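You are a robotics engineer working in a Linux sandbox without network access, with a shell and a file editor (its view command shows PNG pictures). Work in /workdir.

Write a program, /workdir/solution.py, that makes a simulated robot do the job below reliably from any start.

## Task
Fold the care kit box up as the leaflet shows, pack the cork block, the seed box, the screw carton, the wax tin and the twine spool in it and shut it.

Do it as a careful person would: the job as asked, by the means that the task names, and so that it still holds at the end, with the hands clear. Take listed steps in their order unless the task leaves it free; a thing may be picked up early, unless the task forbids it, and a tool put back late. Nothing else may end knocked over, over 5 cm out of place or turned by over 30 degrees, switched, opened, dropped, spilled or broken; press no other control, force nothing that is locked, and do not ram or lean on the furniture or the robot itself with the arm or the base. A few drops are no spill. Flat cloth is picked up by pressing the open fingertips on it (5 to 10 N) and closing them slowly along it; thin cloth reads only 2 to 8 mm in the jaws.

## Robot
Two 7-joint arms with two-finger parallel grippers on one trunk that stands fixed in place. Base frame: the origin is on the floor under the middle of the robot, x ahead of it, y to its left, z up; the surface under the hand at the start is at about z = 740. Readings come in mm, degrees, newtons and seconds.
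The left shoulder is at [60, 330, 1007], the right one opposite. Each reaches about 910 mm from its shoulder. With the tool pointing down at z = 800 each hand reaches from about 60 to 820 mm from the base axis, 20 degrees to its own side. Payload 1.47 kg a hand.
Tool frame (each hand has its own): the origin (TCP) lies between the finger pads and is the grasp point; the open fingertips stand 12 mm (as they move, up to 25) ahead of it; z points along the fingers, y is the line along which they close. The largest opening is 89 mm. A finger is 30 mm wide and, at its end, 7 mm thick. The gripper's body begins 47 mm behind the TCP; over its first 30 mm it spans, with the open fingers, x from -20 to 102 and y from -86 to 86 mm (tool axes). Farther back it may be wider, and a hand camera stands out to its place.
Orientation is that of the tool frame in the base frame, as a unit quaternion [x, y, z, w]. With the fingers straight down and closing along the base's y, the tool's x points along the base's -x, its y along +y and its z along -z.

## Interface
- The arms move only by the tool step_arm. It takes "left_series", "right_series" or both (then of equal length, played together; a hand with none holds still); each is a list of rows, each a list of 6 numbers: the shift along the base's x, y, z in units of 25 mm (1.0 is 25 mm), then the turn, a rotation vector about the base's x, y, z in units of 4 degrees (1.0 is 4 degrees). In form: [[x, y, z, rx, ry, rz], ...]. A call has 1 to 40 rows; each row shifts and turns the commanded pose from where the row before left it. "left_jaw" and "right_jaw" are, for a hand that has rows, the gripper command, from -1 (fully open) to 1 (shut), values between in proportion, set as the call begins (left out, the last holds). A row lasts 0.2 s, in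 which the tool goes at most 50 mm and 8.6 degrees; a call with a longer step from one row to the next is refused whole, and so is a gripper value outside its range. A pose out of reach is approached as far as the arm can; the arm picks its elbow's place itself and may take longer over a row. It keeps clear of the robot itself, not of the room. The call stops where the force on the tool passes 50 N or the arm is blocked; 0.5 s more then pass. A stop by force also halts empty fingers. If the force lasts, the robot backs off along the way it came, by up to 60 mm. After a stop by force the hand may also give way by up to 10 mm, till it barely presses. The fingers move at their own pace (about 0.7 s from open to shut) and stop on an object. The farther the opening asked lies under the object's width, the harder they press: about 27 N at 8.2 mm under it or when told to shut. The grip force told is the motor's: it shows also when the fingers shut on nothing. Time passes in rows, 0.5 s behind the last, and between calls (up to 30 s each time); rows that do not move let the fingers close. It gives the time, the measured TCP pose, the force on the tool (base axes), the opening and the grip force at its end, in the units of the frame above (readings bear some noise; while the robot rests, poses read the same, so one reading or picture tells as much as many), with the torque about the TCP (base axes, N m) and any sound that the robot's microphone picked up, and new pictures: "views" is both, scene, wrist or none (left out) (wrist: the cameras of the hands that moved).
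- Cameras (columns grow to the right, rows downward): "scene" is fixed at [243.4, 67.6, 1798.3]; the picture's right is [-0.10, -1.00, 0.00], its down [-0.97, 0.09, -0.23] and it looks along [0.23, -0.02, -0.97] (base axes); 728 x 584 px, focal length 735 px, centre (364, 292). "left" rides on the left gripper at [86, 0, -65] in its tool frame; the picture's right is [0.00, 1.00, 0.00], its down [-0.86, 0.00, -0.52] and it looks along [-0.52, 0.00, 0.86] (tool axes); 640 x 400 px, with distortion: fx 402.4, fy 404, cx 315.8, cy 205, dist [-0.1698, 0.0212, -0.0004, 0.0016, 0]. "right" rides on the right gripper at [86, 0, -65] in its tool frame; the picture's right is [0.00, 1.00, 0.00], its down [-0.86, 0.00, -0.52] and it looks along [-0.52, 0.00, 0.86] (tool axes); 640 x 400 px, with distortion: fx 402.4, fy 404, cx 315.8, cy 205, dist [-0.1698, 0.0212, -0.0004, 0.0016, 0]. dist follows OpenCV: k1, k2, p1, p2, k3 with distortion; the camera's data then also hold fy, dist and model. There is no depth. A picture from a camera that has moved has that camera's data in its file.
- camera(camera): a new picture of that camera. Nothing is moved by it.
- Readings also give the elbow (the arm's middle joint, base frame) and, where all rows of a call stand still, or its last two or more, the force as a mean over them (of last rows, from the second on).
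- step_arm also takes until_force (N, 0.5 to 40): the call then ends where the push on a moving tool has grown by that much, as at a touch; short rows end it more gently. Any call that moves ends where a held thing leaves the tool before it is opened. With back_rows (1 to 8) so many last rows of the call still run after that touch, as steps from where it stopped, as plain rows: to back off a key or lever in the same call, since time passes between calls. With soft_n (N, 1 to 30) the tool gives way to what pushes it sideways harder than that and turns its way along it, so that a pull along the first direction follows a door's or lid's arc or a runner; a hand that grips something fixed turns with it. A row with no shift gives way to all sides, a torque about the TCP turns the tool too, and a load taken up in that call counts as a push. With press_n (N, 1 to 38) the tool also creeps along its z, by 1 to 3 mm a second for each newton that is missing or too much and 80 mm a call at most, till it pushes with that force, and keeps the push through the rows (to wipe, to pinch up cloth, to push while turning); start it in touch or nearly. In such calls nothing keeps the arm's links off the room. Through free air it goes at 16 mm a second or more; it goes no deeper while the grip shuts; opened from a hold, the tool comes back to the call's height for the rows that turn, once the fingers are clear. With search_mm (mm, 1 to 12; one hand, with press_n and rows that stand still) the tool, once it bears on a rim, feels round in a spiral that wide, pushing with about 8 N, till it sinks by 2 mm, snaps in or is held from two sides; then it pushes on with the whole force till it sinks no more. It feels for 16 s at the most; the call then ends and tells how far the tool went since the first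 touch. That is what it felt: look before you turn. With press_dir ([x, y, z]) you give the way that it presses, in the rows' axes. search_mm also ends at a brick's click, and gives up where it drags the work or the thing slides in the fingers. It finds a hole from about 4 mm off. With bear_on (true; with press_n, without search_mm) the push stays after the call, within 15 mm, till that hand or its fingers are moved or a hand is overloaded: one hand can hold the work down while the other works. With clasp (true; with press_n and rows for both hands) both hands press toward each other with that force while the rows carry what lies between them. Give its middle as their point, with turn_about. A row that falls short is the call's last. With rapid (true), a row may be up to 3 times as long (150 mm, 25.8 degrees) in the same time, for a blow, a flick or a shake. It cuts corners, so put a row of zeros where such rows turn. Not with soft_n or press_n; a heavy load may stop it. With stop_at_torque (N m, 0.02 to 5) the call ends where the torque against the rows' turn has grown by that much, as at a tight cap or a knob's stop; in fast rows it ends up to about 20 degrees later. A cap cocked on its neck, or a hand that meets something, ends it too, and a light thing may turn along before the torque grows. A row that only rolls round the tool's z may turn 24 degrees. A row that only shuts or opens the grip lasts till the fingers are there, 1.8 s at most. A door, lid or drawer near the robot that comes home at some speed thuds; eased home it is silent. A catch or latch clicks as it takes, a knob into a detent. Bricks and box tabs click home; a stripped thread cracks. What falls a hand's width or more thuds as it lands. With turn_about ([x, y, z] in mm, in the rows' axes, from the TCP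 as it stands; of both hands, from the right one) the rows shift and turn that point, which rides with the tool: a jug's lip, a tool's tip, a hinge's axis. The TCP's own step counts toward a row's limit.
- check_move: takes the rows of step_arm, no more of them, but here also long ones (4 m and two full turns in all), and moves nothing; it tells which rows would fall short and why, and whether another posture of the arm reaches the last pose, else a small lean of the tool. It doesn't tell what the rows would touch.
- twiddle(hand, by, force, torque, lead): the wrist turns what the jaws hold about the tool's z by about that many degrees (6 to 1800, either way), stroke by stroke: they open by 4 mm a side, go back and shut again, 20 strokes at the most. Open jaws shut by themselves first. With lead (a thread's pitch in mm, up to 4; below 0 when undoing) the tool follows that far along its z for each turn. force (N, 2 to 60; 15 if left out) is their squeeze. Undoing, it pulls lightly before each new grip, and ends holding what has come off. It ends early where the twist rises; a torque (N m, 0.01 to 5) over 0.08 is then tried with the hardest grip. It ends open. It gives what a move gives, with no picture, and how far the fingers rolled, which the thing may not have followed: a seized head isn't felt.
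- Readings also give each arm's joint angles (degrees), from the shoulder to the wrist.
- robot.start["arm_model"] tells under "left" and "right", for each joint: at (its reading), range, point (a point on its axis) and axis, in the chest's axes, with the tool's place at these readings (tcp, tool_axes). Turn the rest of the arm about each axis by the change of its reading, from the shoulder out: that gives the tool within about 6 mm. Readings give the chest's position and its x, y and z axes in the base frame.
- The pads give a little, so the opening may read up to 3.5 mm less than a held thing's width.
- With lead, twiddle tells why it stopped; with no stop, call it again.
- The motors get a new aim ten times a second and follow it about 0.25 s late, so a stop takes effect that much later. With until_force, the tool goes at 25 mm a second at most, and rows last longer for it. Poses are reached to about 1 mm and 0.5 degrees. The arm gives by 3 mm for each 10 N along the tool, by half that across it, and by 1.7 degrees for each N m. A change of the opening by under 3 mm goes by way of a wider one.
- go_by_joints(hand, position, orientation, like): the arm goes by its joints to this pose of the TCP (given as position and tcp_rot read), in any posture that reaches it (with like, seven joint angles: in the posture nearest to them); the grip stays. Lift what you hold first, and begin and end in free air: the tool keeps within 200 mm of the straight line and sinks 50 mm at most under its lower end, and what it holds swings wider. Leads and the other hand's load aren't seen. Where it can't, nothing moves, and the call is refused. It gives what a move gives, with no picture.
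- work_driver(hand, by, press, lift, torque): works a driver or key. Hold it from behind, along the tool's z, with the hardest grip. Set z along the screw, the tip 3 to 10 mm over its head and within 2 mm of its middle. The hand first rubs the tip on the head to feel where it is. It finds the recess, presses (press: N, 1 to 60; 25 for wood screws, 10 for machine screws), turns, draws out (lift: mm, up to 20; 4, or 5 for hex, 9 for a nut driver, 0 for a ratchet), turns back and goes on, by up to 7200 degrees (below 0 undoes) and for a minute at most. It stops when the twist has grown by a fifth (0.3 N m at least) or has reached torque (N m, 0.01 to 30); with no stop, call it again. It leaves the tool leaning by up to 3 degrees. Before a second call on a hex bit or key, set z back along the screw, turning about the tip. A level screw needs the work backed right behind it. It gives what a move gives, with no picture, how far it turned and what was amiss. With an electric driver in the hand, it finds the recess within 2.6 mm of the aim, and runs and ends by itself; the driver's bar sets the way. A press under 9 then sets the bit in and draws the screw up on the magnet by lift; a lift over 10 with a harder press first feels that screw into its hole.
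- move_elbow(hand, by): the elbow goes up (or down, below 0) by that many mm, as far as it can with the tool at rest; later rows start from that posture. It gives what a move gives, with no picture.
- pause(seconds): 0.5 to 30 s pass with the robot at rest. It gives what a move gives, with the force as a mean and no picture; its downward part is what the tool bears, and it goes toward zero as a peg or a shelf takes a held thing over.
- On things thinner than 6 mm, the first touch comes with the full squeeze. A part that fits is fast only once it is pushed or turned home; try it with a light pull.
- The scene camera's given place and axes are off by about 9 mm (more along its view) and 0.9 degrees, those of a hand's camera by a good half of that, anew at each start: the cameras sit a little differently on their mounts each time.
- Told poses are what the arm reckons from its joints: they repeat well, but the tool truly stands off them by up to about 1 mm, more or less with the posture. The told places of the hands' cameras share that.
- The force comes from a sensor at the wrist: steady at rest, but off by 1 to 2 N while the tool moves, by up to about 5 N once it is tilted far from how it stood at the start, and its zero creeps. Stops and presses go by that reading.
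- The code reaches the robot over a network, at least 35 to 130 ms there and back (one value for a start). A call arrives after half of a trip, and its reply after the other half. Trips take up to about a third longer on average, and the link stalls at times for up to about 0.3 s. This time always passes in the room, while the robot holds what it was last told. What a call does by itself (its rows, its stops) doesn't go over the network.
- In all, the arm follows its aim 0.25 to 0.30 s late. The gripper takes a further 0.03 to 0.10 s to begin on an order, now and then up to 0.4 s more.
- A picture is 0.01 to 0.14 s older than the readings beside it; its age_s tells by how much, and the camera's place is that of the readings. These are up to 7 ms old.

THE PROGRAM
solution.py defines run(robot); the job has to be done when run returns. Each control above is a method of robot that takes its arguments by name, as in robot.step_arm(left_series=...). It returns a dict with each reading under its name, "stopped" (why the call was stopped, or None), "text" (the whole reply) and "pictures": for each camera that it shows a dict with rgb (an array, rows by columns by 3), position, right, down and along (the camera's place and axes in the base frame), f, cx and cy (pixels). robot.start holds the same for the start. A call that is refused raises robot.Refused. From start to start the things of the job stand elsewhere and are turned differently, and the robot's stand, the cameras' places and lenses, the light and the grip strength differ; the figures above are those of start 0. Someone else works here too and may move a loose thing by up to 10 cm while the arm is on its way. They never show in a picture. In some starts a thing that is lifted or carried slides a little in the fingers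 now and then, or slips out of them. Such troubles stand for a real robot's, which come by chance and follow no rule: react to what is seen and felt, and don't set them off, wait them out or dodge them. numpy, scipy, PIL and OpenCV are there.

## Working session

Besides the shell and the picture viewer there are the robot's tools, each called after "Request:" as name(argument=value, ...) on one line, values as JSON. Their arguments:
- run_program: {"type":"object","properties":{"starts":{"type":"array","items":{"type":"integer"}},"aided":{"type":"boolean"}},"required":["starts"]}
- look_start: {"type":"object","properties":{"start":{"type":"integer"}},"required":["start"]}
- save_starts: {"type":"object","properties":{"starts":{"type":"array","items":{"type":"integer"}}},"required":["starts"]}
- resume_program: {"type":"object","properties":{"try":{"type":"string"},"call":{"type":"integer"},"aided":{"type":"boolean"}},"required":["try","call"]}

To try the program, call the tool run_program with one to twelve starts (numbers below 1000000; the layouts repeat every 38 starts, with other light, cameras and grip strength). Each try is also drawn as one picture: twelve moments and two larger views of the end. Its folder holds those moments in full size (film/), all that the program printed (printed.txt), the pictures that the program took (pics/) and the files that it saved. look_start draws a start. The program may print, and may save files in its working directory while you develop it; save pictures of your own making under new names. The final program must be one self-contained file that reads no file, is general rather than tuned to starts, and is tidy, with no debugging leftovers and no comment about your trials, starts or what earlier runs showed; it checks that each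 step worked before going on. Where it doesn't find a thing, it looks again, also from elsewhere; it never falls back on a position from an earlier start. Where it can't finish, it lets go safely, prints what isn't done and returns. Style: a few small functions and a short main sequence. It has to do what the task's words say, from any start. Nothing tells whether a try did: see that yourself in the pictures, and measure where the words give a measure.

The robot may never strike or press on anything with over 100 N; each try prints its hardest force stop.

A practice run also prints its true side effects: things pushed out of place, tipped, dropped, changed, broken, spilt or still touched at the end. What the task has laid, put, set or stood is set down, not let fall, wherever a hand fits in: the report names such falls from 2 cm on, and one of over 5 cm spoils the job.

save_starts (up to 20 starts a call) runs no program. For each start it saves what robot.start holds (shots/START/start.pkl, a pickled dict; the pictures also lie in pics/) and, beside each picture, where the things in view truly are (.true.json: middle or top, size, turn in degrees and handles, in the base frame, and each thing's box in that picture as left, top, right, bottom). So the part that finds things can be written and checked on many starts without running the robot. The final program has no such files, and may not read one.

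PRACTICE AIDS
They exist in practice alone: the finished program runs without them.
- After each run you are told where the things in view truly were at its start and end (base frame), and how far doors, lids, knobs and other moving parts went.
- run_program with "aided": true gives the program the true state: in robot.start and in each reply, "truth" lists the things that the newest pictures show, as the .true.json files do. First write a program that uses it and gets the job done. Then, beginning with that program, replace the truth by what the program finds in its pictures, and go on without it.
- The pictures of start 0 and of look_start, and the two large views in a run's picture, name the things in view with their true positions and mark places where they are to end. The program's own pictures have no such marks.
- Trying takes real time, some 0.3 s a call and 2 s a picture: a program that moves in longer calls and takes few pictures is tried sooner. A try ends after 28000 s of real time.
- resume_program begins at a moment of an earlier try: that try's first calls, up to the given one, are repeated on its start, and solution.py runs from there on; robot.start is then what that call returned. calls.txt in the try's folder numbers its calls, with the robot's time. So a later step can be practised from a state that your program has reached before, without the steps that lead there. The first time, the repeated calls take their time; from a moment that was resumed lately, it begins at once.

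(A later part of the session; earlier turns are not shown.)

```bash
cd /workdir; cat src/g_goods.py src/h_pack.py src/i_shut.py
```

```text
# ---------------------------------------------------------------- the goods

# Ranges of warmth, greenness and lightness, counted from those of the table's wood.
ORANGE = (0.11, -0.02, -0.3), (0.6, 0.12, 9)
BROWN = (0.2, -0.09, -9), (0.9, 0.12, 9)
RED = (0.1, -0.6, -9), (0.9, -0.09, 0)
GREEN = (-1.0, 0.12, -9), (-0.1, 0.9, 9)
BLUE = (-3, -0.2, -9), (-0.65, 0.12, 9)
YELLOW = (-0.02, 0.14, -0.5), (3, 1.0, 9)
TAN = (0.03, -0.025, -0.5), (0.36, 0.12, 9)
CREAM = (-0.06, 0.02, 0.25), (0.24, 0.12, 9)
BOARD = 12.0
LABEL = 0.85          # of the tin's width
CIRCLE = np.array([heading(angle) for angle in range(0, 360, 15)])
SQUARE = np.array([(1, 1, 0), (-1, 1, 0), (-1, -1, 0), (1, -1, 0)])


class Good:
    """A thing to pack: its size, the colours of its top and its sides, and its place in the box."""

    def __init__(self, name, size, top, sides, slot):
        self.name, self.top, self.sides, self.slot = name, top, sides, np.array(slot, float)
        self.length, self.width, self.height = size
        self.round = self.length == self.width
        self.frame, self.floor, self.quality = None, BOARD, 0.0
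        self.rim = (CIRCLE if self.round else SQUARE) * size / 2

    def forget(self):
        self.frame, self.quality = None, 0.0


GOODS = [("cork block", (60, 34, 22), [ORANGE], [BROWN, RED], (-22, 57)),
         ("seed box", (58, 36, 20), [GREEN], [GREEN], (-22, -56)),
         ("screw carton", (50, 32, 26), [BLUE], [BLUE], (-24, 1)),
         ("wax tin", (46, 46, 22), [YELLOW], [], (38, -12)),
         ("twine spool", (38, 38, 30), [TAN, CREAM], [GREEN], (40, 55))]


def painted(tints, colours):
    mask = np.zeros(tints.shape[:2], np.uint8)
    for low, high in colours:
        mask |= ((tints > low) & (tints < high)).all(-1)
    return cv2.morphologyEx(mask, cv2.MORPH_CLOSE, np.ones((7, 7)))


def likeness(view, good, top, sides, frame, floor):
    """How well the good, standing in this frame, covers its colours in the picture (1 at best)."""
    lid, foot = (view.pixels(frame.point(good.rim + height * UP)) for height in (floor + good.height, floor))
    if not good.sides:
        lid = foot = view.pixels(frame.point(LABEL * good.rim + (floor + good.height) * UP))
    body = np.vstack([lid, foot])
    halo = body.mean(0) + 1.3 * (body - body.mean(0))
    low = np.clip(halo.min(0), 0, top.shape[::-1]).astype(int)
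    high = np.clip(halo.max(0) + 1, 0, top.shape[::-1]).astype(int)
    if (high - low).min() < 2:
        return 0.0
    zone = np.zeros((high - low)[::-1], np.uint8)
    for label, points in enumerate((halo, body, lid), 1):
        cv2.fillConvexPoly(zone, cv2.convexHull(np.round(16 * (points - low)).astype(np.int32)), label, shift=4)
    top, sides = (mask[low[1]:high[1], low[0]:high[0]] for mask in (top, sides))
    score = float(top[zone == 3].sum()) + float(sides[zone == 2].sum()) - float((top | sides)[zone == 1].sum())
    return score / cv2.contourArea(cv2.convexHull(body.astype(np.float32)))


def climb(score, frame):
    """Shift and turn the frame, in ever smaller steps, while that raises its score."""
    best = score(frame)
    for step in (8, 4, 2, 1, 0.5):
        moves = step * np.vstack([np.diag([1, 1, 2]), -np.diag([1, 1, 2])])
        while True:
            frames = [Frame(frame.x + dx, frame.y + dy, frame.yaw + spin) for dx, dy, spin in moves]
            scores = [score(other) for other in frames]
            if max(scores) <= best:
                break
            best, frame = max(scores), frames[np.argmax(scores)]
    return best, frame


def floor_under(job, view, place):
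    """The height of what a thing at this place stands on: the box's base, the grey board or the table."""
    u, v, _ = job.box.local(place.origin)
    if abs(u) < 70 and abs(v) < 100:
        return CARD
    tints = tint(view.colours(place.point([40 * CIRCLE + BOARD * UP]))) - job.ground.wood[view.hand]
    grey = (tints[..., 0] < -0.17) & (tints[..., 2] < 0.2)
    return BOARD if grey.sum() > 0.35 * np.isfinite(tints[..., 0]).sum() else 0.0


def spot(job, view, good):
    """Find the good in a picture; note where it stands if it shows better than it has so far."""
    tints = tint(cv2.GaussianBlur(view.rgb, (0, 0), 1)) - job.ground.wood[view.hand]
    top, sides = painted(tints, good.top), painted(tints, good.sides)
    cells = grid(np.arange(job.ground.edge - 30, 860, 4), np.arange(-440, 560, 4), BOARD + good.height)
    pixels = np.clip(view.pixels(cells), -50, 5000).astype(np.float32)
    seen = cv2.remap(top.astype(np.float32), pixels, None, cv2.INTER_LINEAR)
    blobs = cv2.GaussianBlur(seen, (0, 0), 2.5) - cv2.GaussianBlur(seen, (0, 0), 7)
    peaks = np.argwhere((blobs == cv2.dilate(blobs, np.ones((9, 9)))) & (blobs > 0.15))
    fits = []
    for i, j in sorted(peaks, key=lambda peak: -blobs[tuple(peak)])[:4]:
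        floor = floor_under(job, view, Frame(*cells[i, j, :2]))
        for yaw in (0,) if good.round else (0, 60, 120):
            start = Frame(*cells[i, j, :2], yaw)
            fits.append((*climb(lambda frame: likeness(view, good, top, sides, frame, floor), start), floor))
    quality, frame, floor = max(fits, key=lambda fit: fit[0], default=(0, None, None))
    if quality > max(good.quality, 0.57):
        good.quality, good.frame, good.floor = quality, frame, floor


# ---------------------------------------------------------------- packing

CARRY = 58
OVERLOOK = [(430, 150, 230, 180), (450, -80, 230, 180), (520, 100, 230, -90), (520, 100, 230, 90)]


def look_for(job, good):
    """Look over the board and then elsewhere until the good shows clearly, noting the others on the way."""
    for *place, azimuth in OVERLOOK:
        if good.quality > 0.7:
            break
        job.rig.move(job.rig.swing("left", *ROOM.tips(place, down(azimuth)), clear=LOOK), gap=89)
        view = job.rig.look("left")
        for other in job.goods.values():
            if other.quality <= 0.7:
                spot(job, view, other)
    require(good.frame, "the %s is not to be seen" % good.name)


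def grasp_axes(job, good):
    """Tool axes that grip the good's width, with fingers and camera clear of what stands around."""
    centre = good.frame.origin
    arm = bearing(centre - SHOULDER["left"])
    others = [other.frame.point(share * other.rim + (1 - share) * np.roll(other.rim, 1, 0))
              for other in job.goods.values() if other.frame and other is not good for share in (0.25, 0.5, 0.75, 1)]
    around = np.vstack(others + [job.box.point(WALLS)])

    def option(azimuth):
        rolled = np.clip(wrap(azimuth - arm), -168, 168)
        tool = down(arm + rolled)
        x, y, _ = np.abs((around - centre) @ tool).T
        crowding = np.minimum(HALF_FINGER + 5 - x, good.width / 2 + 28 - y).max()
        camera = centre + 115 * tool[:, 0]
        u, v, _ = job.box.local(camera)
        cost = 5 * max(0, crowding) + 2 * max(0, camera[0] - 660) + 5 * max(0, min(u - 50, 150 - abs(v)))
        return cost + abs(wrap(azimuth - arm - rolled)) + abs(rolled + 125) / 20, tool

    azimuths = range(0, 360, 10) if good.round else (good.frame.yaw, good.frame.yaw + 180)
    return min(map(option, azimuths), key=lambda pair: pair[0])[1]


def above(good, tool, height):
    return ROOM.tips((good.frame.x, good.frame.y, height), tool)


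def holds(job, good):
    return -5 < job.rig.gap("left") - good.width < 4


def aim(job, good):
    """Look at the good from close above, following it if it has been moved; give the tool axes to grip it with."""
    for height in (100, 100, 140, 180):
        if not good.frame:
            look_for(job, good)
        expected, aimed = good.frame, grasp_axes(job, good)
        job.rig.move(job.rig.swing("left", *above(good, aimed, LOOK), clear=LOOK), gap=89)
        job.rig.move({"left": [above(good, aimed, height)]})
        good.forget()
        spot(job, job.rig.look("left"), good)
        if good.frame and good.frame.is_near(expected, 25, 180):
            tool = grasp_axes(job, good)
            if tool[:, 0] @ aimed[:, 0] > 0.8:
                return tool
    raise Trouble("the %s doesn't show from close by" % good.name)


def pick(job, good):
    rig, tool = job.rig, aim(job, good)
    rig.move({"left": [above(good, tool, CARRY)]}, gap=good.width + 18)
    rig.attempt({"left": [above(good, tool, good.floor + 2)]}, mm=5, until_force=6)
    require(rig.tips("left")[2] < TABLE + good.floor + good.height - 8, "the fingers don't get round the " + good.name)
    rig.grip("left", 0)
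    require(holds(job, good), "the %s is not in the hand" % good.name)
    carry(job, good, {"left": [above(good, tool, CARRY)]}, mm=15)


def carry(job, good, path, mm=25):
    require(not job.rig.attempt(path, mm=mm) and holds(job, good), "the %s has left the hand" % good.name)


def put(job, good):
    """Carry the good low over the box's wall and set it down in its place."""
    rig, (u, v) = job.rig, good.slot
    beside = job.box.tips((-20, 190, CARRY), BACKWARD)
    carry(job, good, {"left": [(beside[0], rig.pose("left")[1])]})
    carry(job, good, rig.swing("left", *beside))
    carry(job, good, {"left": [job.box.tips((u, v, CARRY), BACKWARD)]})
    rig.attempt({"left": [job.box.tips((u, v, 1), BACKWARD)]}, mm=4, until_force=5)
    require(holds(job, good) and rig.tips("left")[2] < TABLE + 20, "the %s doesn't go down in the box" % good.name)
    rig.grip("left", good.width + 7)
    good.frame, good.floor, good.quality = Frame(*job.box.point((u, v, 0))[:2], job.box.yaw), CARD, 1.0
    job.go("left", [(u, v, TRAVEL), (-20, 190, LOOK)], BACKWARD)


def pack(job, name):
    good = job.goods[name]
    job.rig.move({"left": [(job.box.tips((-20, 190, LOOK), BACKWARD)[0], job.rig.pose("left")[1])]})
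    job.confirm("right", 20, -130)
    job.rig.move(job.hover("right", 20, -280))
    try:
        pick(job, good)
        put(job, good)
    except Trouble:
        good.forget()
        raise


# ---------------------------------------------------------------- shutting the lid

def lid_finger(job, angle, along=57, lean=0):
    """The right hand's pose with its fingertips on the lid, folded by this angle."""
    return job.box.nose(on_lid(angle, along), turn(ACROSS, lean) @ FORWARD)


def front_fingers(job, point, lean):
    """The left hand's pose with its open fingers' edge at this point by the front wall."""
    return job.box.nose(point, turn(ACROSS, -lean) @ BACKWARD, ahead=tip_ahead(89))


def brace_front_wall(job):
    """Stand the open left fingers before the front wall, so that the box can't slide."""
    job.rig.move(job.rig.swing("left", *front_fingers(job, (-112, 60, 184), 20), clear=LOOK), gap=89)
    job.rig.move({"left": [front_fingers(job, (u, 0, w), 20) for u, w in ((-97, 94), (-82, 29), (-75.8, 29))]})


def swing_lid_over(job):
    """Push the lid from behind: first the back wall comes upright, then the lid comes over."""
    def poses(*points):
        return [job.box.nose((u, 0, w), FORWARD) for u, w in points]

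    job.rig.move({"right": [job.box.tips((150, -170, 210), FORWARD)] + poses((250, 190), (228, 140), (225, 85))}, gap=0)
    job.rig.move({"right": poses((195, 95), (150, 122), (110, 130), (70, 125))
                  + [lid_finger(job, 25, 70), lid_finger(job, 45), lid_finger(job, 58, lean=4),
                     lid_finger(job, 70, lean=8)]}, mm=10)


def tuck_flap(job):
    """Bend the flap's tip in behind the front wall while the lid comes down."""
    def flap_tip(angle):
        return front_fingers(job, on_lid(70, LID) + FLAP * slant(160.5 + angle) - (1.5, 0, 5.3), 8)

    rig = job.rig
    rig.move({"left": [front_fingers(job, (-92, 0, 35), 20), front_fingers(job, (-90, 0, 62), 8), flap_tip(64)]}, mm=10)
    rig.move({"left": [flap_tip(angle) for angle in (75, 88, 102)]}, mm=4, rest=1)
    rig.move({"right": [lid_finger(job, 76, lean=8)], "left": [front_fingers(job, (-63, 0, 48.5), 8)]}, mm=2)
    rig.move({"right": [lid_finger(job, 83, lean=6)]}, mm=3)
    require(rig.force("right")[2] < 12, "the flap doesn't go in")
    rig.move({"left": [front_fingers(job, (-95, 0, 55), 20)]}, mm=8)


def press_lid_home(job):
    rig = job.rig
    rig.move({"right": [lid_finger(job, 89)]}, mm=3)
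    rig.attempt({"right": [lid_finger(job, 96)]}, mm=1, until_force=7)
    rig.call("pause", seconds=8)
    rig.move({"right": [lid_finger(job, 85)]}, mm=3)
    job.rise("left", "right", height=LOOK)


def is_shut(job):
    """Whether the lid lies level, and the front wall's top is bare since the flap is inside."""
    job.rig.move(job.rig.swing("left", *front_fingers(job, (-60, 220, 184), 0)) | job.hover("right", 0, -125))
    view = job.rig.look("right")
    spots = [(96.3, away) for away in range(90, 135, 4)]
    angle = fold_angle(view, job.box, on_lid(90, 0), UP, -ALONG, spots, least=60, sign=-1)
    return angle > 84 and shows(view, on_side("right", WALL_TOP), job.box)


def shut_lid(job):
    job.rig.move(job.hover("right", 20, -280))
    job.confirm("left", 10, 120)
    brace_front_wall(job)
    swing_lid_over(job)
    tuck_flap(job)
    press_lid_home(job)
    require(is_shut(job), "the lid doesn't stay shut")


# ---------------------------------------------------------------- the whole job

def let_go(job):
    """Set down what a hand carries, open the fingers a little and lift both hands clear, the pinning one last."""
    rig = job.rig
    pinning = next(iter(rig.bearing), "left")
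    for hand in (OTHER[pinning], pinning):
        position, tool = rig.pose(hand)
        if hand not in rig.bearing and rig.now[hand + "_grip_force"] > 5 and rig.gap(hand) > 1.2:
            if rig.gap(hand) > 16:
                rig.attempt({hand: [(position + UP * (TABLE - rig.tips(hand)[2]), tool)]}, mm=4, until_force=5)
            rig.grip(hand, rig.gap(hand) + 12)
        for _ in range(3):
            if not rig.attempt({hand: [rig.lifted(hand, LOOK)]}, mm=20):
                break


def insist(job, placing, step, tries=4):
    """Do a step with the box in the place that it needs; where it fails, let go and try again."""
    for tries_left in reversed(range(tries)):
        try:
            if placing is not job.placing or job.is_moved():
                placing(job)
                job.placing, job.station = placing, job.box
            return step(job)
        except (Trouble, job.rig.robot.Refused):
            let_go(job)
            if not tries_left:
                raise


STEPS = [("finding the flat box", None, survey),
         ("folding the right side", place_blank, partial(fold_side, hand="right")),
         ("folding the left side", place_blank, partial(fold_side, hand="left")),
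         ("folding the left ears", place_blank, partial(fold_ears, hand="left")),
         ("folding the right ears", place_blank, partial(fold_ears, hand="right")),
         ("creasing the front wall", place_blank, crease_front_wall),
         ("locking the front wall", place_blank, lock_front_wall),
         ("folding the right wing", place_for_lid, partial(fold_wing, hand="right")),
         ("folding the flap", place_for_lid, fold_flap),
         ("folding the left wing", place_for_lid, partial(fold_wing, hand="left")),
         ("raising the back wall", place_for_lid, raise_back_wall),
         *[("packing the " + name, place_for_packing, partial(pack, name=name)) for name, *_ in GOODS],
         ("shutting the lid", place_for_packing, shut_lid)]


def run(robot):
    job = Job(robot)
    for k, (_, placing, step) in enumerate(STEPS):
        try:
            insist(job, placing, step)
        except (Trouble, robot.Refused) as trouble:
            print("Stopped: %s. Not done: %s." % (trouble, "; ".join(name for name, *_ in STEPS[k:])))
            return
    print("The box is folded, packed and shut.")
```

```bash
cd /workdir; cat my/hook.py my/brief.sh my/build.sh; ls runs | tail -20; ls runs/057_start9
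```

```text
# ======== dev hook (never in the final program)
import pickle as _pk, time as _tm, sys as _sys, traceback as _tb, json as _js
_LOG = open("log.txt", "a", buffering=1)
_D = dict(n=0, job=None, truth={}, t=0)
np.set_printoptions(precision=1, suppress=True, linewidth=200)
def _log(*a): print(*a, file=_LOG)
def _where():
    f = _sys._getframe(1); names = []
    while f:
        n = f.f_code.co_name
        if f.f_globals is globals() and n[0] not in "_<" and n not in ("call", "play", "attempt", "move", "go", "run", "insist"): names.append(n)
        f = f.f_back
    return "<".join(names[:3])
def _true_box():
    t = _D["truth"].get("care kit box")
    return t and Frame(t["centre"][0], t["centre"][1], wrap(t["yaw"] + 90))
class _Proxy:
    def __init__(s, robot): s._r = robot; s.start = robot.start; s.Refused = robot.Refused; s._take(robot.start)
    def _take(s, r):
        t = r.get("truth")
        _D["t"] = r.get("t") or _D["t"]
        if t:
            now = {x["name"].replace("care kit box ", ""): x for x in (t["things"] if isinstance(t, dict) else t)}
            _D["truth"].update(now); _D["fresh"] = now
    def __getattr__(s, name):
        def _f(**kw):
            _D["n"] += 1
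            try: r = getattr(s._r, name)(**kw)
            except Exception as e:
                _log(_D["n"], _where(), "REFUSED", e); raise
            s._take(r); job = _D["job"]; B = job.box if job and job.box else ROOM
            if name == "camera":
                fr = _D.get("fresh", {}); T = _true_box()
                _log(_D["n"], _where(), "PIC", kw["camera"], T and "box %.1f %.1f %.1f" % (T.x, T.y, T.yaw),
                     " ".join("%s=%.0f" % ("".join(w[0] for w in k.split()), v["now"]) for k, v in fr.items() if "now" in v and abs(v["now"]) > .6))
                _js.dump(dict(n=_D["n"], where=_where(), hand=kw["camera"], truth=_D["truth"], fresh=list(fr), box=[B.x, B.y, B.yaw],
                              pose=[job.rig.now[kw["camera"] + k] for k in ("_position", "_tcp_rot", "_finger_gap")] if kw["camera"] != "scene" else None,
                              other=[job.rig.now[OTHER[kw["camera"]] + k] for k in ("_position", "_tcp_rot", "_finger_gap")] if kw["camera"] != "scene" else None), _PICS)
                _PICS.write("\n"); _PICS.flush()
                return r
            out = []
            for h in SIDE:
                if h + "_series" in kw or kw.get("hand") == h or name == "pause" or (job and h in job.rig.bearing and r["stopped"]):
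                    R = Rotation.from_quat(r[h + "_tcp_rot"]).as_matrix()
                    out.append("%s %s F%s g%.1f" % (h[0].upper(), B.local(np.array(r[h + "_position"]) + TIP * R[:, 2]), np.array(r[h + "_contact_force"]) @ B.axes, r[h + "_finger_gap"]) + (" j3=%.0f" % r[h + "_joint angles"][2] if abs(r[h + "_joint angles"][2]) > 55 else ""))
            notes = [l[:200] for l in r["text"].split("\n") if any(w in l for w in ("reach", "short", "heard", "stopp")) and name != "move_elbow"]
            _log(_D["n"], "t%.0f" % r["t"], _where(), *out, *(["!!"] + notes if notes else []))
            return r
        return _f
_PICS = open("pics.jsonl", "a")
_recognise = Job.recognise
def _rec(self, view):
    old = self.box; ok = _recognise(self, view); T = _true_box()
    if T and "care kit box" in _D.get("fresh", {}):
        e = np.r_[T.local(self.box.origin)[:2], wrap(self.box.yaw - T.yaw)]
        _log("   recognise", ok, "err", e, "agree %.2f" % agreement([view], self.edges(view.hand), self.box), "was off", np.r_[T.local(old.origin)[:2], wrap(old.yaw - T.yaw)])
        if DEV.get("box") and (not ok or np.abs(e).max() > DEV["box"]):
            self.box = T; _log("   TRUTH USED"); return True
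    else: _log("   recognise", ok, "%.1f %.1f %.1f" % (self.box.x, self.box.y, self.box.yaw), "agree %.2f" % agreement([view], self.edges(view.hand), self.box))
    return ok
Job.recognise = _rec
_spot = spot
def spot(job, view, good):
    q = good.quality; _spot(job, view, good); ok = good.quality > q; t = _D.get("fresh", {}).get(good.name)
    if t:
        e = ok and np.array([good.frame.x - t["centre"][0], good.frame.y - t["centre"][1], 0 if good.round else wrap(good.frame.yaw - t["yaw"], 180)])
        _log("   spot", good.name, ok, "q%.2f" % good.quality, "err", e, "floor", good.floor, "true", t["centre"], t.get("tilt"))
    else: _log("   spot", good.name, ok, "q%.2f" % good.quality, good.frame and good.frame.origin, good.floor)
_fold_angle = fold_angle
def fold_angle(*a, **k):
    r = _fold_angle(*a, **k); _log("   angle", r); return r
_shows = shows
def shows(view, edges, frame):
    r = _shows(view, edges, frame); o, s = trace(view, edges, frame, 4); _log("   shows", r, "%d/%d" % (np.sum(np.abs(np.nan_to_num(o, nan=9)) < 3), len(o))); return r
_let_go = let_go
def let_go(job):
    _log("TROUBLE", repr(_sys.exc_info()[1])[:300], "<".join(f.name for f in _tb.extract_tb(_sys.exc_info()[2])[::-1] if f.name not in ("require", "insist")))
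    _let_go(job)
_insist = insist
def insist(job, placing, step):
    _D["job"] = job; k = [s[2] for s in STEPS].index(step)
    if DEV.get("resume"):
        if k < DEV["resume"][1]: return
        if k == DEV["resume"][1]:
            st = _pk.load(open("/workdir/runs/%s/state%d.pkl" % tuple(DEV["resume"]), "rb"))
            job.rig.mounts, job.flat, job.box, job.station, _D["n"] = st["mounts"], st["flat"], Frame(*st["box"]), Frame(*st["station"]), st["n"]
            job.placing = globals().get(st["placing"])
            job.ground = Ground.__new__(Ground); job.ground.__dict__.update(st["ground"])
            for name, (f, floor, q) in st["goods"].items():
                G = job.goods[name]; G.frame, G.floor, G.quality = f and Frame(*f), floor, q
    if k > DEV.get("until", 99): return
    if job.ground:
        xyz = lambda f: f and (f.x, f.y, f.yaw)
        _pk.dump(dict(mounts=job.rig.mounts, flat=job.flat, box=xyz(job.box), station=xyz(job.station), placing=job.placing and job.placing.__name__, ground=job.ground.__dict__, n=_D["n"],
                      goods={n: (xyz(G.frame), G.floor, G.quality) for n, G in job.goods.items()}), open("state%d.pkl" % k, "wb"))
    _log("==== step", k, STEPS[k][0], "after call", _D["n"], "t", _D["t"], _tm.strftime("%H:%M:%S"))
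    _insist(job, placing, step, DEV.get("tries", 4))
_run = run
def run(robot):
    _run(_Proxy(robot))
#!/bin/bash
# key lines of a run's log
for r in "$@"; do echo "## $r"; grep -E "TROUBLE|====|angle|shows|recognise False|out of reach|REFUSED|TRUTH" runs/$r/log.txt | sed 's/==== step/\n=/; s/after call.*//; s/   / /' | cut -c1-150 | tr '\n' ' ' | sed 's/  */ /g; s/ = /\n/g'; echo; done
#!/bin/bash
# usage: build.sh "dict(...)" (dev) or build.sh (final)
cd /workdir; cat src/*.py > solution.py
if [ -n "$1" ]; then echo "DEV = $1" >> solution.py; cat my/hook.py >> solution.py; [ -n "$2" ] && cat $2 >> solution.py; fi
python3 -m pyflakes solution.py 2>/dev/null; python3 -c "exec(open('/workdir/solution.py').read().replace('open(\"log.txt\"','open(\"/tmp/log.txt\"').replace('open(\"pics.jsonl\"','open(\"/tmp/pics.jsonl\"'))"; wc -l solution.py
051_start1
052_start0
052_start1
052_start3
052_start5
053_start0
053_start11
053_start17
053_start8
054_start11
055_start11
056_start11
057_start10
057_start13
057_start14
057_start19
057_start23
057_start24
057_start6
057_start9
calls.txt
film
film.png
log.txt
pics
pics.jsonl
printed.txt
solution.py
state1.pkl
```

```bash
cd /workdir; my/brief.sh 057_start9 057_start13 057_start23 057_start19 057_start24 057_start14 057_start10 057_start6; grep -n -E "slide_blank|recognise|PIC" runs/057_start9/log.txt | sed -n 1,70p | cut -c1-220
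```

```text
## 057_start9

0 finding the flat box
1 folding the right side TROUBLE Trouble("the flat box doesn't slide into reach") place_blank TROUBLE Trouble("the flat box doesn't slide into reach") place_blank TROUBLE Trouble("the flat box doesn't slide into reach") place_blank 
## 057_start13

0 finding the flat box
1 folding the right side shows True 20/20 angle 82
2 folding the left side shows True 20/20 angle 81
3 folding the left ears shows True 5/5 shows True 5/5
4 folding the right ears shows True 5/5 shows True 5/5
5 creasing the front wall shows False 4/17
6 locking the front wall shows True 5/5 shows True 26/26
7 folding the right wing shows True 18/18 angle 86
8 folding the flap shows True 16/16 angle 48
9 folding the left wing shows True 18/18 angle 86
10 raising the back wall shows False 1/5
11 packing the cork block 260 t503 carry<put<pack L [-21.9 122.2 57.2] F[ 0.6 -1.2 -0.3] g34.0 j3=-99 !! left hand out of reach, approached as far as the arm can: row 4 (row 4 TROUBLE Trouble('the cork block has left the hand') carry<put<pack 273 t520 aim<pick<pack L [-25.2 125.6 145. ] F[ 0. -0.7 -0.1] g88.8 j3=-113 !! left hand out of reach, approached as far as the arm can: row 1 (row 1 TROUBLE Trouble('the place is out of reach') move<aim<pick<pack 284 t534 aim<pick<pack L [-24.9 125.8 134. ] F[ 0.4 -1.2 0. ] g88.8 j3=-114 !! left hand out of reach, approached as far as the arm can: row 1 (row 1 TROUBLE Trouble('the place is out of reach') move<aim<pick<pack 
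## 057_start23

0 finding the flat box
1 folding the right side shows True 20/20 angle 82
2 folding the left side shows True 20/20 angle 82
3 folding the left ears shows True 5/5 shows True 5/5
4 folding the right ears shows True 5/5 shows True 5/5
5 creasing the front wall shows False 6/17
6 locking the front wall shows True 5/5 shows False 0/26 TROUBLE Trouble("the tabs don't lock") lock_front_wall shows False 0/5 shows False 0/26 TROUBLE Trouble("the tabs don't lock") lock_front_wall shows False 0/5 shows False 0/26 TROUBLE Trouble("the tabs don't lock") lock_front_wall 
## 057_start19

0 finding the flat box
1 folding the right side shows True 20/20 angle 81
2 folding the left side shows True 20/20 angle 82
3 folding the left ears shows True 5/5 shows True 5/5
4 folding the right ears shows True 5/5 shows True 5/5
5 creasing the front wall shows False 5/17
6 locking the front wall shows True 5/5 shows True 26/26
7 folding the right wing shows True 18/18 angle 85
8 folding the flap shows True 16/16 angle 51
9 folding the left wing shows True 18/18 angle 85
10 raising the back wall shows False 1/5
11 packing the cork block
12 packing the seed box TROUBLE Trouble('the seed box is not in the hand') pick<pack
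13 packing the screw carton
14 packing the wax tin
15 packing the twine spool
16 shutting the lid angle 92 shows True 26/26 
## 057_start24

0 finding the flat box
1 folding the right side shows True 20/20 angle 82
2 folding the left side shows True 20/20 angle 84
3 folding the left ears 76 t138 sweep_ear<fold_ears L [-79.2 63. 11. ] F[-0.5 -0.1 0.7] g0.0 !! left hand out of reach, approached as far as the arm can: row 11 (row 11: th TROUBLE Trouble('the place is out of reach') move<go<sweep_ear<fold_ears 77 t139 let_go<let_go L [-79. 63.1 71.7] F[0.2 0.4 0.3] g0.0 !! left hand out of reach, approached as far as the arm can: row 4 (row 4: the arm would 78 t140 let_go<let_go L [-79.1 63.2 71.2] F[0.2 0.3 0.1] g0.0 !! left hand out of reach, approached as far as the arm can: row 1 (row 1: the arm wou 79 t141 let_go<let_go L [-79.1 63.2 71.2] F[-0.1 0.4 0.3] g0.0 !! left hand out of reach, approached as far as the arm can: row 1 (row 1: the arm 90 t159 sweep_ear<fold_ears L [-76. 61.6 12. ] F[-0.7 0.6 -0.2] g0.0 !! left hand out of reach, approached as far as the arm can: row 12 (row 12: th TROUBLE Trouble('the place is out of reach') move<go<sweep_ear<fold_ears 91 t160 let_go<let_go L [-75.2 61.9 70.6] F[0.5 0.6 0.1] g0.0 !! left hand out of reach, approached as far as the arm can: row 4 (row 4: the arm wou 92 t161 let_go<let_go L [-75.2 61.9 70.4] F[0.4 0.5 0.3] g0.0 !! left hand out of reach, approached as far as the arm can: row 1 (row 1: the arm wou 93 t162 let_go<let_go L [-75.2 61.9 70.4] F[0.4 0.5 0.2] g0.0 !! left hand out of reach, approached as far as the arm can: row 1 (row 1: the arm wou shows True 5/5 shows True 5/5
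4 folding the right ears shows True 5/5 shows True 5/5
5 creasing the front wall shows False 1/17
6 locking the front wall shows True 5/5 shows True 26/26
7 folding the right wing shows True 18/18 angle 86
8 folding the flap shows True 16/16 angle 51
9 folding the left wing shows True 18/18 angle 83
10 raising the back wall shows False 1/5
11 packing the cork block
12 packing the seed box TROUBLE Trouble('the seed box is not in the hand') pick<pack
13 packing the screw carton
14 packing the wax tin
15 packing the twine spool
16 shutting the lid angle 91 shows True 18/26 
## 057_start14

0 finding the flat box
1 folding the right side shows True 20/20 angle 81
2 folding the left side shows True 20/20 angle 83
3 folding the left ears shows True 5/5 shows True 5/5
4 folding the right ears shows True 5/5 shows True 5/5
5 creasing the front wall shows False 6/17
6 locking the front wall shows True 5/5 shows True 26/26
7 folding the right wing shows True 18/18 angle 84
8 folding the flap shows True 16/16 angle 49
9 folding the left wing shows True 18/18 angle 86
10 raising the back wall shows False 1/5
11 packing the cork block
12 packing the seed box TROUBLE Trouble("the seed box doesn't show from close by") aim<pick<pack
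13 packing the screw carton
14 packing the wax tin
15 packing the twine spool
16 shutting the lid angle 91 shows True 19/26 
## 057_start10

0 finding the flat box
1 folding the right side shows True 20/20 angle 81
2 folding the left side shows True 20/20 angle 83
3 folding the left ears shows True 5/5 shows True 5/5
4 folding the right ears shows True 5/5 shows True 5/5
5 creasing the front wall shows False 0/17
6 locking the front wall shows True 5/5 shows True 26/26
7 folding the right wing shows True 18/18 angle 84
8 folding the flap shows True 16/16 angle 49
9 folding the left wing shows True 18/18 angle 86
10 raising the back wall shows False 1/5
11 packing the cork block
12 packing the seed box
13 packing the screw carton
14 packing the wax tin
15 packing the twine spool
16 shutting the lid angle 91 shows True 20/26 
## 057_start6

0 finding the flat box
1 folding the right side shows True 20/20 angle 82
2 folding the left side shows True 20/20 angle 83
3 folding the left ears shows True 5/5 shows True 5/5
4 folding the right ears shows True 5/5 shows True 5/5
5 creasing the front wall shows False 5/17
6 locking the front wall shows True 5/5 shows True 24/26
7 folding the right wing shows True 18/18 angle 86
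8 folding the flap shows True 16/16 angle 49
9 folding the left wing shows True 18/18 angle 86
10 raising the back wall shows False 1/5
11 packing the cork block
12 packing the seed box
13 packing the screw carton
14 packing the wax tin
15 packing the twine spool
16 shutting the lid angle 92 shows True 22/26 
5:4 look<survey PIC right box 617.0 -219.0 -20.0 
7:6 look<survey PIC right box 617.0 -219.0 -20.0 
9:8 look<survey PIC right box 617.0 -219.0 -20.0 
11:10 look<survey PIC right box 617.0 -219.0 -20.0 
14:13 look<survey PIC left box 617.0 -219.0 -20.0 
16:15 look<survey PIC left box 617.0 -219.0 -20.0 
18:17 look<survey PIC left box 617.0 -219.0 -20.0 
21:20 look<survey PIC left box 617.0 -219.0 -20.0 
24:23 look<survey PIC left box 617.0 -219.0 -20.0 
26:24 t36 slide_blank<place_blank L [-97.6 122.5   5.3] F[-0.1 -0.   0. ] g0.0 R [  95.4 -124.     5.2] F[0.1 0.1 0.2] g0.0
27:25 t39 slide_blank<place_blank L [-116.3   90.7    3.2] F[ 3.1  5.6 13.5] g0.0 R [ 117.5 -116.7    2.8] F[-5.  -1.9 13.5] g0.0
28:26 t40 rise<slide_blank<place_blank L [-98.3 122.6  54.2] F[-0.1  0.2  0. ] g0.0 R [  95.8 -122.4   56.8] F[-0.5  0.  -0.2] g0.0
30:28 look<locate<place_blank PIC right box 615.0 -228.0 -12.0 
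31:   recognise True err [ 0.5  0.7 -0.1] agree 1.00 was off [-4.3 -5.4  3.6]
32:29 t44 slide_blank<place_blank L [-97.4 122.8   7.3] F[ 0.  -0.5  0.6] g0.0 R [  96.4 -122.7    6.4] F[0.1 0.1 0.1] g0.0
33:30 t46 slide_blank<place_blank L [-108.4  103.8    3.4] F[ 3.2  5.3 12.7] g0.0 R [ 108.5 -121.9    2.8] F[-5.3 -0.6 13.2] g0.0
34:31 t47 rise<slide_blank<place_blank L [-99.1 123.3  55. ] F[ 0.1 -0.4  0.1] g0.0 R [  94.7 -123.2   56.7] F[-0.3  0.1  0. ] g0.0
36:33 look<locate<place_blank PIC right box 615.0 -235.0 -8.0 
37:   recognise True err [ 0.7 -0.   0.2] agree 1.00 was off [-3.8 -3.   2.8]
38:34 t51 slide_blank<place_blank L [-98.4 123.7   5.9] F[-0.3 -0.5  0.1] g0.0 R [  95.6 -124.2    5.5] F[-0.   0.1 -0.1] g0.0
39:35 t54 slide_blank<place_blank L [-102.   111.1    3.3] F[ 2.2  5.1 12.4] g0.0 R [ 105.3 -123.3    2.8] F[-4.6 -1.3 12.8] g0.0
40:36 t55 rise<slide_blank<place_blank L [-98.2 123.3  55.9] F[-0.2 -0.3  0. ] g0.0 R [  96.4 -122.1   57.4] F[-0.   0.1  0.1] g0.0
42:38 look<locate<place_blank PIC right box 617.0 -240.0 -5.0 
43:   recognise True err [-0.2  0.3  0. ] agree 1.00 was off [-3.8 -3.   1.5]
44:39 t59 slide_blank<place_blank L [-97.9 123.    6. ] F[-0.1  0.1  0.2] g0.0 R [  96.1 -123.8    5.6] F[-0.1 -0.2  0. ] g0.0
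45:40 t61 slide_blank<place_blank L [-98.2 114.9   3.2] F[ 1.9  5.9 12.6] g0.0 R [ 102.8 -124.     2.8] F[-5.   1.3 14. ] g0.0
46:41 t62 rise<slide_blank<place_blank L [-98.2 123.6  55.8] F[ 0.1  0.2 -0.2] g0.0 R [  96.  -122.4   55.6] F[-0.2  0.7 -0.1] g0.0
48:43 look<locate<place_blank PIC right box 619.0 -243.0 -3.0 
49:   recognise True err [-0.2  0.4 -0.7] agree 1.00 was off [-3.7 -3.3  0.7]
50:44 t66 slide_blank<place_blank L [-97.5 123.    6.3] F[-0.3 -0.2  0.3] g0.0 R [  96.6 -123.     6.6] F[-0.1  0.2  0.1] g0.0
51:45 t68 slide_blank<place_blank L [-97.2 116.8   3.2] F[ 1.9  6.2 12.7] g0.0 R [ 101.2 -124.     2.7] F[-4.4  1.3 12.9] g0.0
52:46 t69 rise<slide_blank<place_blank L [-98.7 122.9  56. ] F[-0.   0.2  0.1] g0.0 R [  96.  -122.7   55.5] F[-0.   0.2  0.3] g0.0
54:48 look<locate<place_blank PIC right box 621.0 -246.0 -3.0 
55:   recognise True err [-0.4  0.1  0.3] agree 1.00 was off [-3.5 -2.9  1.3]
56:49 t73 slide_blank<place_blank L [-97.3 123.6   6.1] F[ 0.  -0.2  0.1] g0.0 R [  96.7 -122.     6.1] F[-0.2  0.2  0. ] g0.0
57:50 t75 slide_blank<place_blank L [-96.6 116.9   3.4] F[ 0.8  5.9 12.2] g0.0 R [ 100.7 -123.6    2.7] F[-3.9  2.7 13.2] g0.0
58:51 t76 rise<slide_blank<place_blank L [-99.  122.8  55.4] F[-0.3 -0.3 -0.1] g0.0 R [  95.7 -123.5   54.7] F[-0.   0.4  0.6] g0.0
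60:53 look<locate<place_blank PIC right box 622.0 -249.0 -2.0 
61:   recognise True err [0.3 0.  0.2] agree 0.74 was off [-2.3 -2.6  0.7]
62:54 t80 slide_blank<place_blank L [-97.8 123.1   6.1] F[-0.2 -0.3  0.2] g0.0 R [  96.6 -123.3    6.7] F[0.1 0.2 0.1] g0.0
63:55 t82 slide_blank<place_blank L [-95.9 118.6   2.9] F[-0.8  7.  14.2] g0.0 R [ 100.2 -124.3    2.8] F[-4.5  2.7 13.5] g0.0
64:56 t84 rise<slide_blank<place_blank L [-97.7 123.5  55.9] F[ 0.  -0.2  0.1] g0.0 R [  95.8 -122.7   54.6] F[-0.4  0.2  0.1] g0.0
66:58 look<locate<place_blank PIC right box 624.0 -252.0 -1.0 
67:   recognise True err [ 0.3  0.3 -0.3] agree 1.00 was off [-2.3 -2.2  0.1]
68:59 t89 slide_blank<place_blank L [-97.9 122.9   6.3] F[ 0.  -0.3  0. ] g0.0 R [  95.9 -122.8    7. ] F[-0.1  0.2  0. ] g0.0
69:60 t91 slide_blank<place_blank L [-95.5 118.8   3.3] F[-2.3  6.7 14.7] g0.0 R [ 100.3 -124.     2.8] F[-4.3  2.9 14.1] g0.0
70:61 t93 rise<slide_blank<place_blank L [-97.9 122.7  55.9] F[-0.2 -0.3  0.2] g0.0 R [  95.9 -123.3   53.5] F[-0.1  0.4  0.1] g0.0
72:63 look<locate<place_blank PIC right box 627.0 -255.0 -1.0 
73:   recognise True err [-0.3  0.4  0.2] agree 1.00 was off [-3.1 -1.7  0.4]
74:64 t96 slide_blank<place_blank L [-97.5 123.5   6.1] F[-0.1 -0.2  0.7] g0.0 R [  96.6 -122.6    6.4] F[0.1 0.1 0.2] g0.0
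75:65 t98 slide_blank<place_blank L [-102.2  118.4    3.2] F[ 4.   2.7 11.5] g0.0 R [  93.  -125.9    2.8] F[ 4.   1.8 11.3] g0.0
76:66 t100 rise<slide_blank<place_blank L [-99.  123.3  55.1] F[ 0.1 -0.3  0. ] g0.0 R [  95.4 -123.9   55.5] F[ 0.1  0.  -0.2] g0.0
78:68 look<locate<place_blank PIC right box 621.0 -258.0 0.0 
79:   recognise True err [ 0.   0.1 -0.6] agree 1.00 was off [-4.6 -1.3 -0.4]
80:69 t104 slide_blank<place_blank L [-97.4 123.3   5.9] F[ 0.  -0.2  0.2] g0.0 R [  96.3 -123.2    6. ] F[-0.2 -0.   0. ] g0.0
81:70 t106 slide_blank<place_blank L [-95.2 120.5   3.3] F[-3.8  5.5 13.5] g0.0 R [ 100.4 -123.8    2.7] F[-4.7  1.9 12.8] g0.0
82:71 t107 rise<slide_blank<place_blank L [-98.1 122.7  56.8] F[ 0.1 -0.3  0. ] g0.0 R [  95.8 -123.5   55.8] F[-0.   0.1  0. ] g0.0
84:73 look<locate<place_blank PIC right box 624.0 -260.0 0.0 
85:   recognise True err [-0.6  0.5 -0.1] agree 0.99 was off [-1.1 -0.4 -0.3]
86:74 t113 slide_blank<place_blank L [-98.1 122.7   6.2] F[-0.3 -0.2  0.2] g0.0 R [  95.9 -123.     7. ] F[-0.2  0.1 -0.1] g0.0
87:75 t115 slide_blank<place_blank L [-98.4 120.8   3.1] F[ 4.7  2.3 12.6] g0.0 R [  95.4 -123.7    2.6] F[ 4.7  1.5 11.3] g0.0
88:76 t117 rise<slide_blank<place_blank L [-98.3 122.9  55.3] F[-0.4 -0.2  0. ] g0.0 R [  96.1 -122.5   54.7] F[-0.1 -0.   0. ] g0.0
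90:78 look<locate<place_blank PIC right box 621.0 -261.0 0.0 
91:   recognise True err [-0.2  0.4  0. ] agree 0.99 was off [-5.9 -1.2 -0. ]
92:79 t121 slide_blank<place_blank L [-98.  123.6   5.6] F[-0.2 -0.1  0.2] g0.0 R [  96.2 -123.1    6.7] F[-0.2  0.3  0.2] g0.0
93:80 t123 slide_blank<place_blank L [-94.8 120.5   3.2] F[-4.3  4.  12.5] g0.0 R [ 100.2 -124.1    2.9] F[-5.2  2.1 13.7] g0.0
94:81 t125 rise<slide_blank<place_blank L [-98.1 122.8  57. ] F[-0.2 -0.3  0.1] g0.0 R [  95.8 -123.5   54.3] F[-0.1  0.  -0.3] g0.0
96:83 look<locate<place_blank PIC right box 623.0 -262.0 1.0 
97:   recognise True err [ 0.4  0.1 -0.6] agree 0.84 was off [ 0.4 -0.4 -1. ]
101:86 t131 slide_blank<place_blank L [-97.7 122.4   6.4] F[-0.2 -0.4  0.7] g0.0 R [  96.7 -123.5    7.2] F[-0.2  0.2  0.5] g0.0
```

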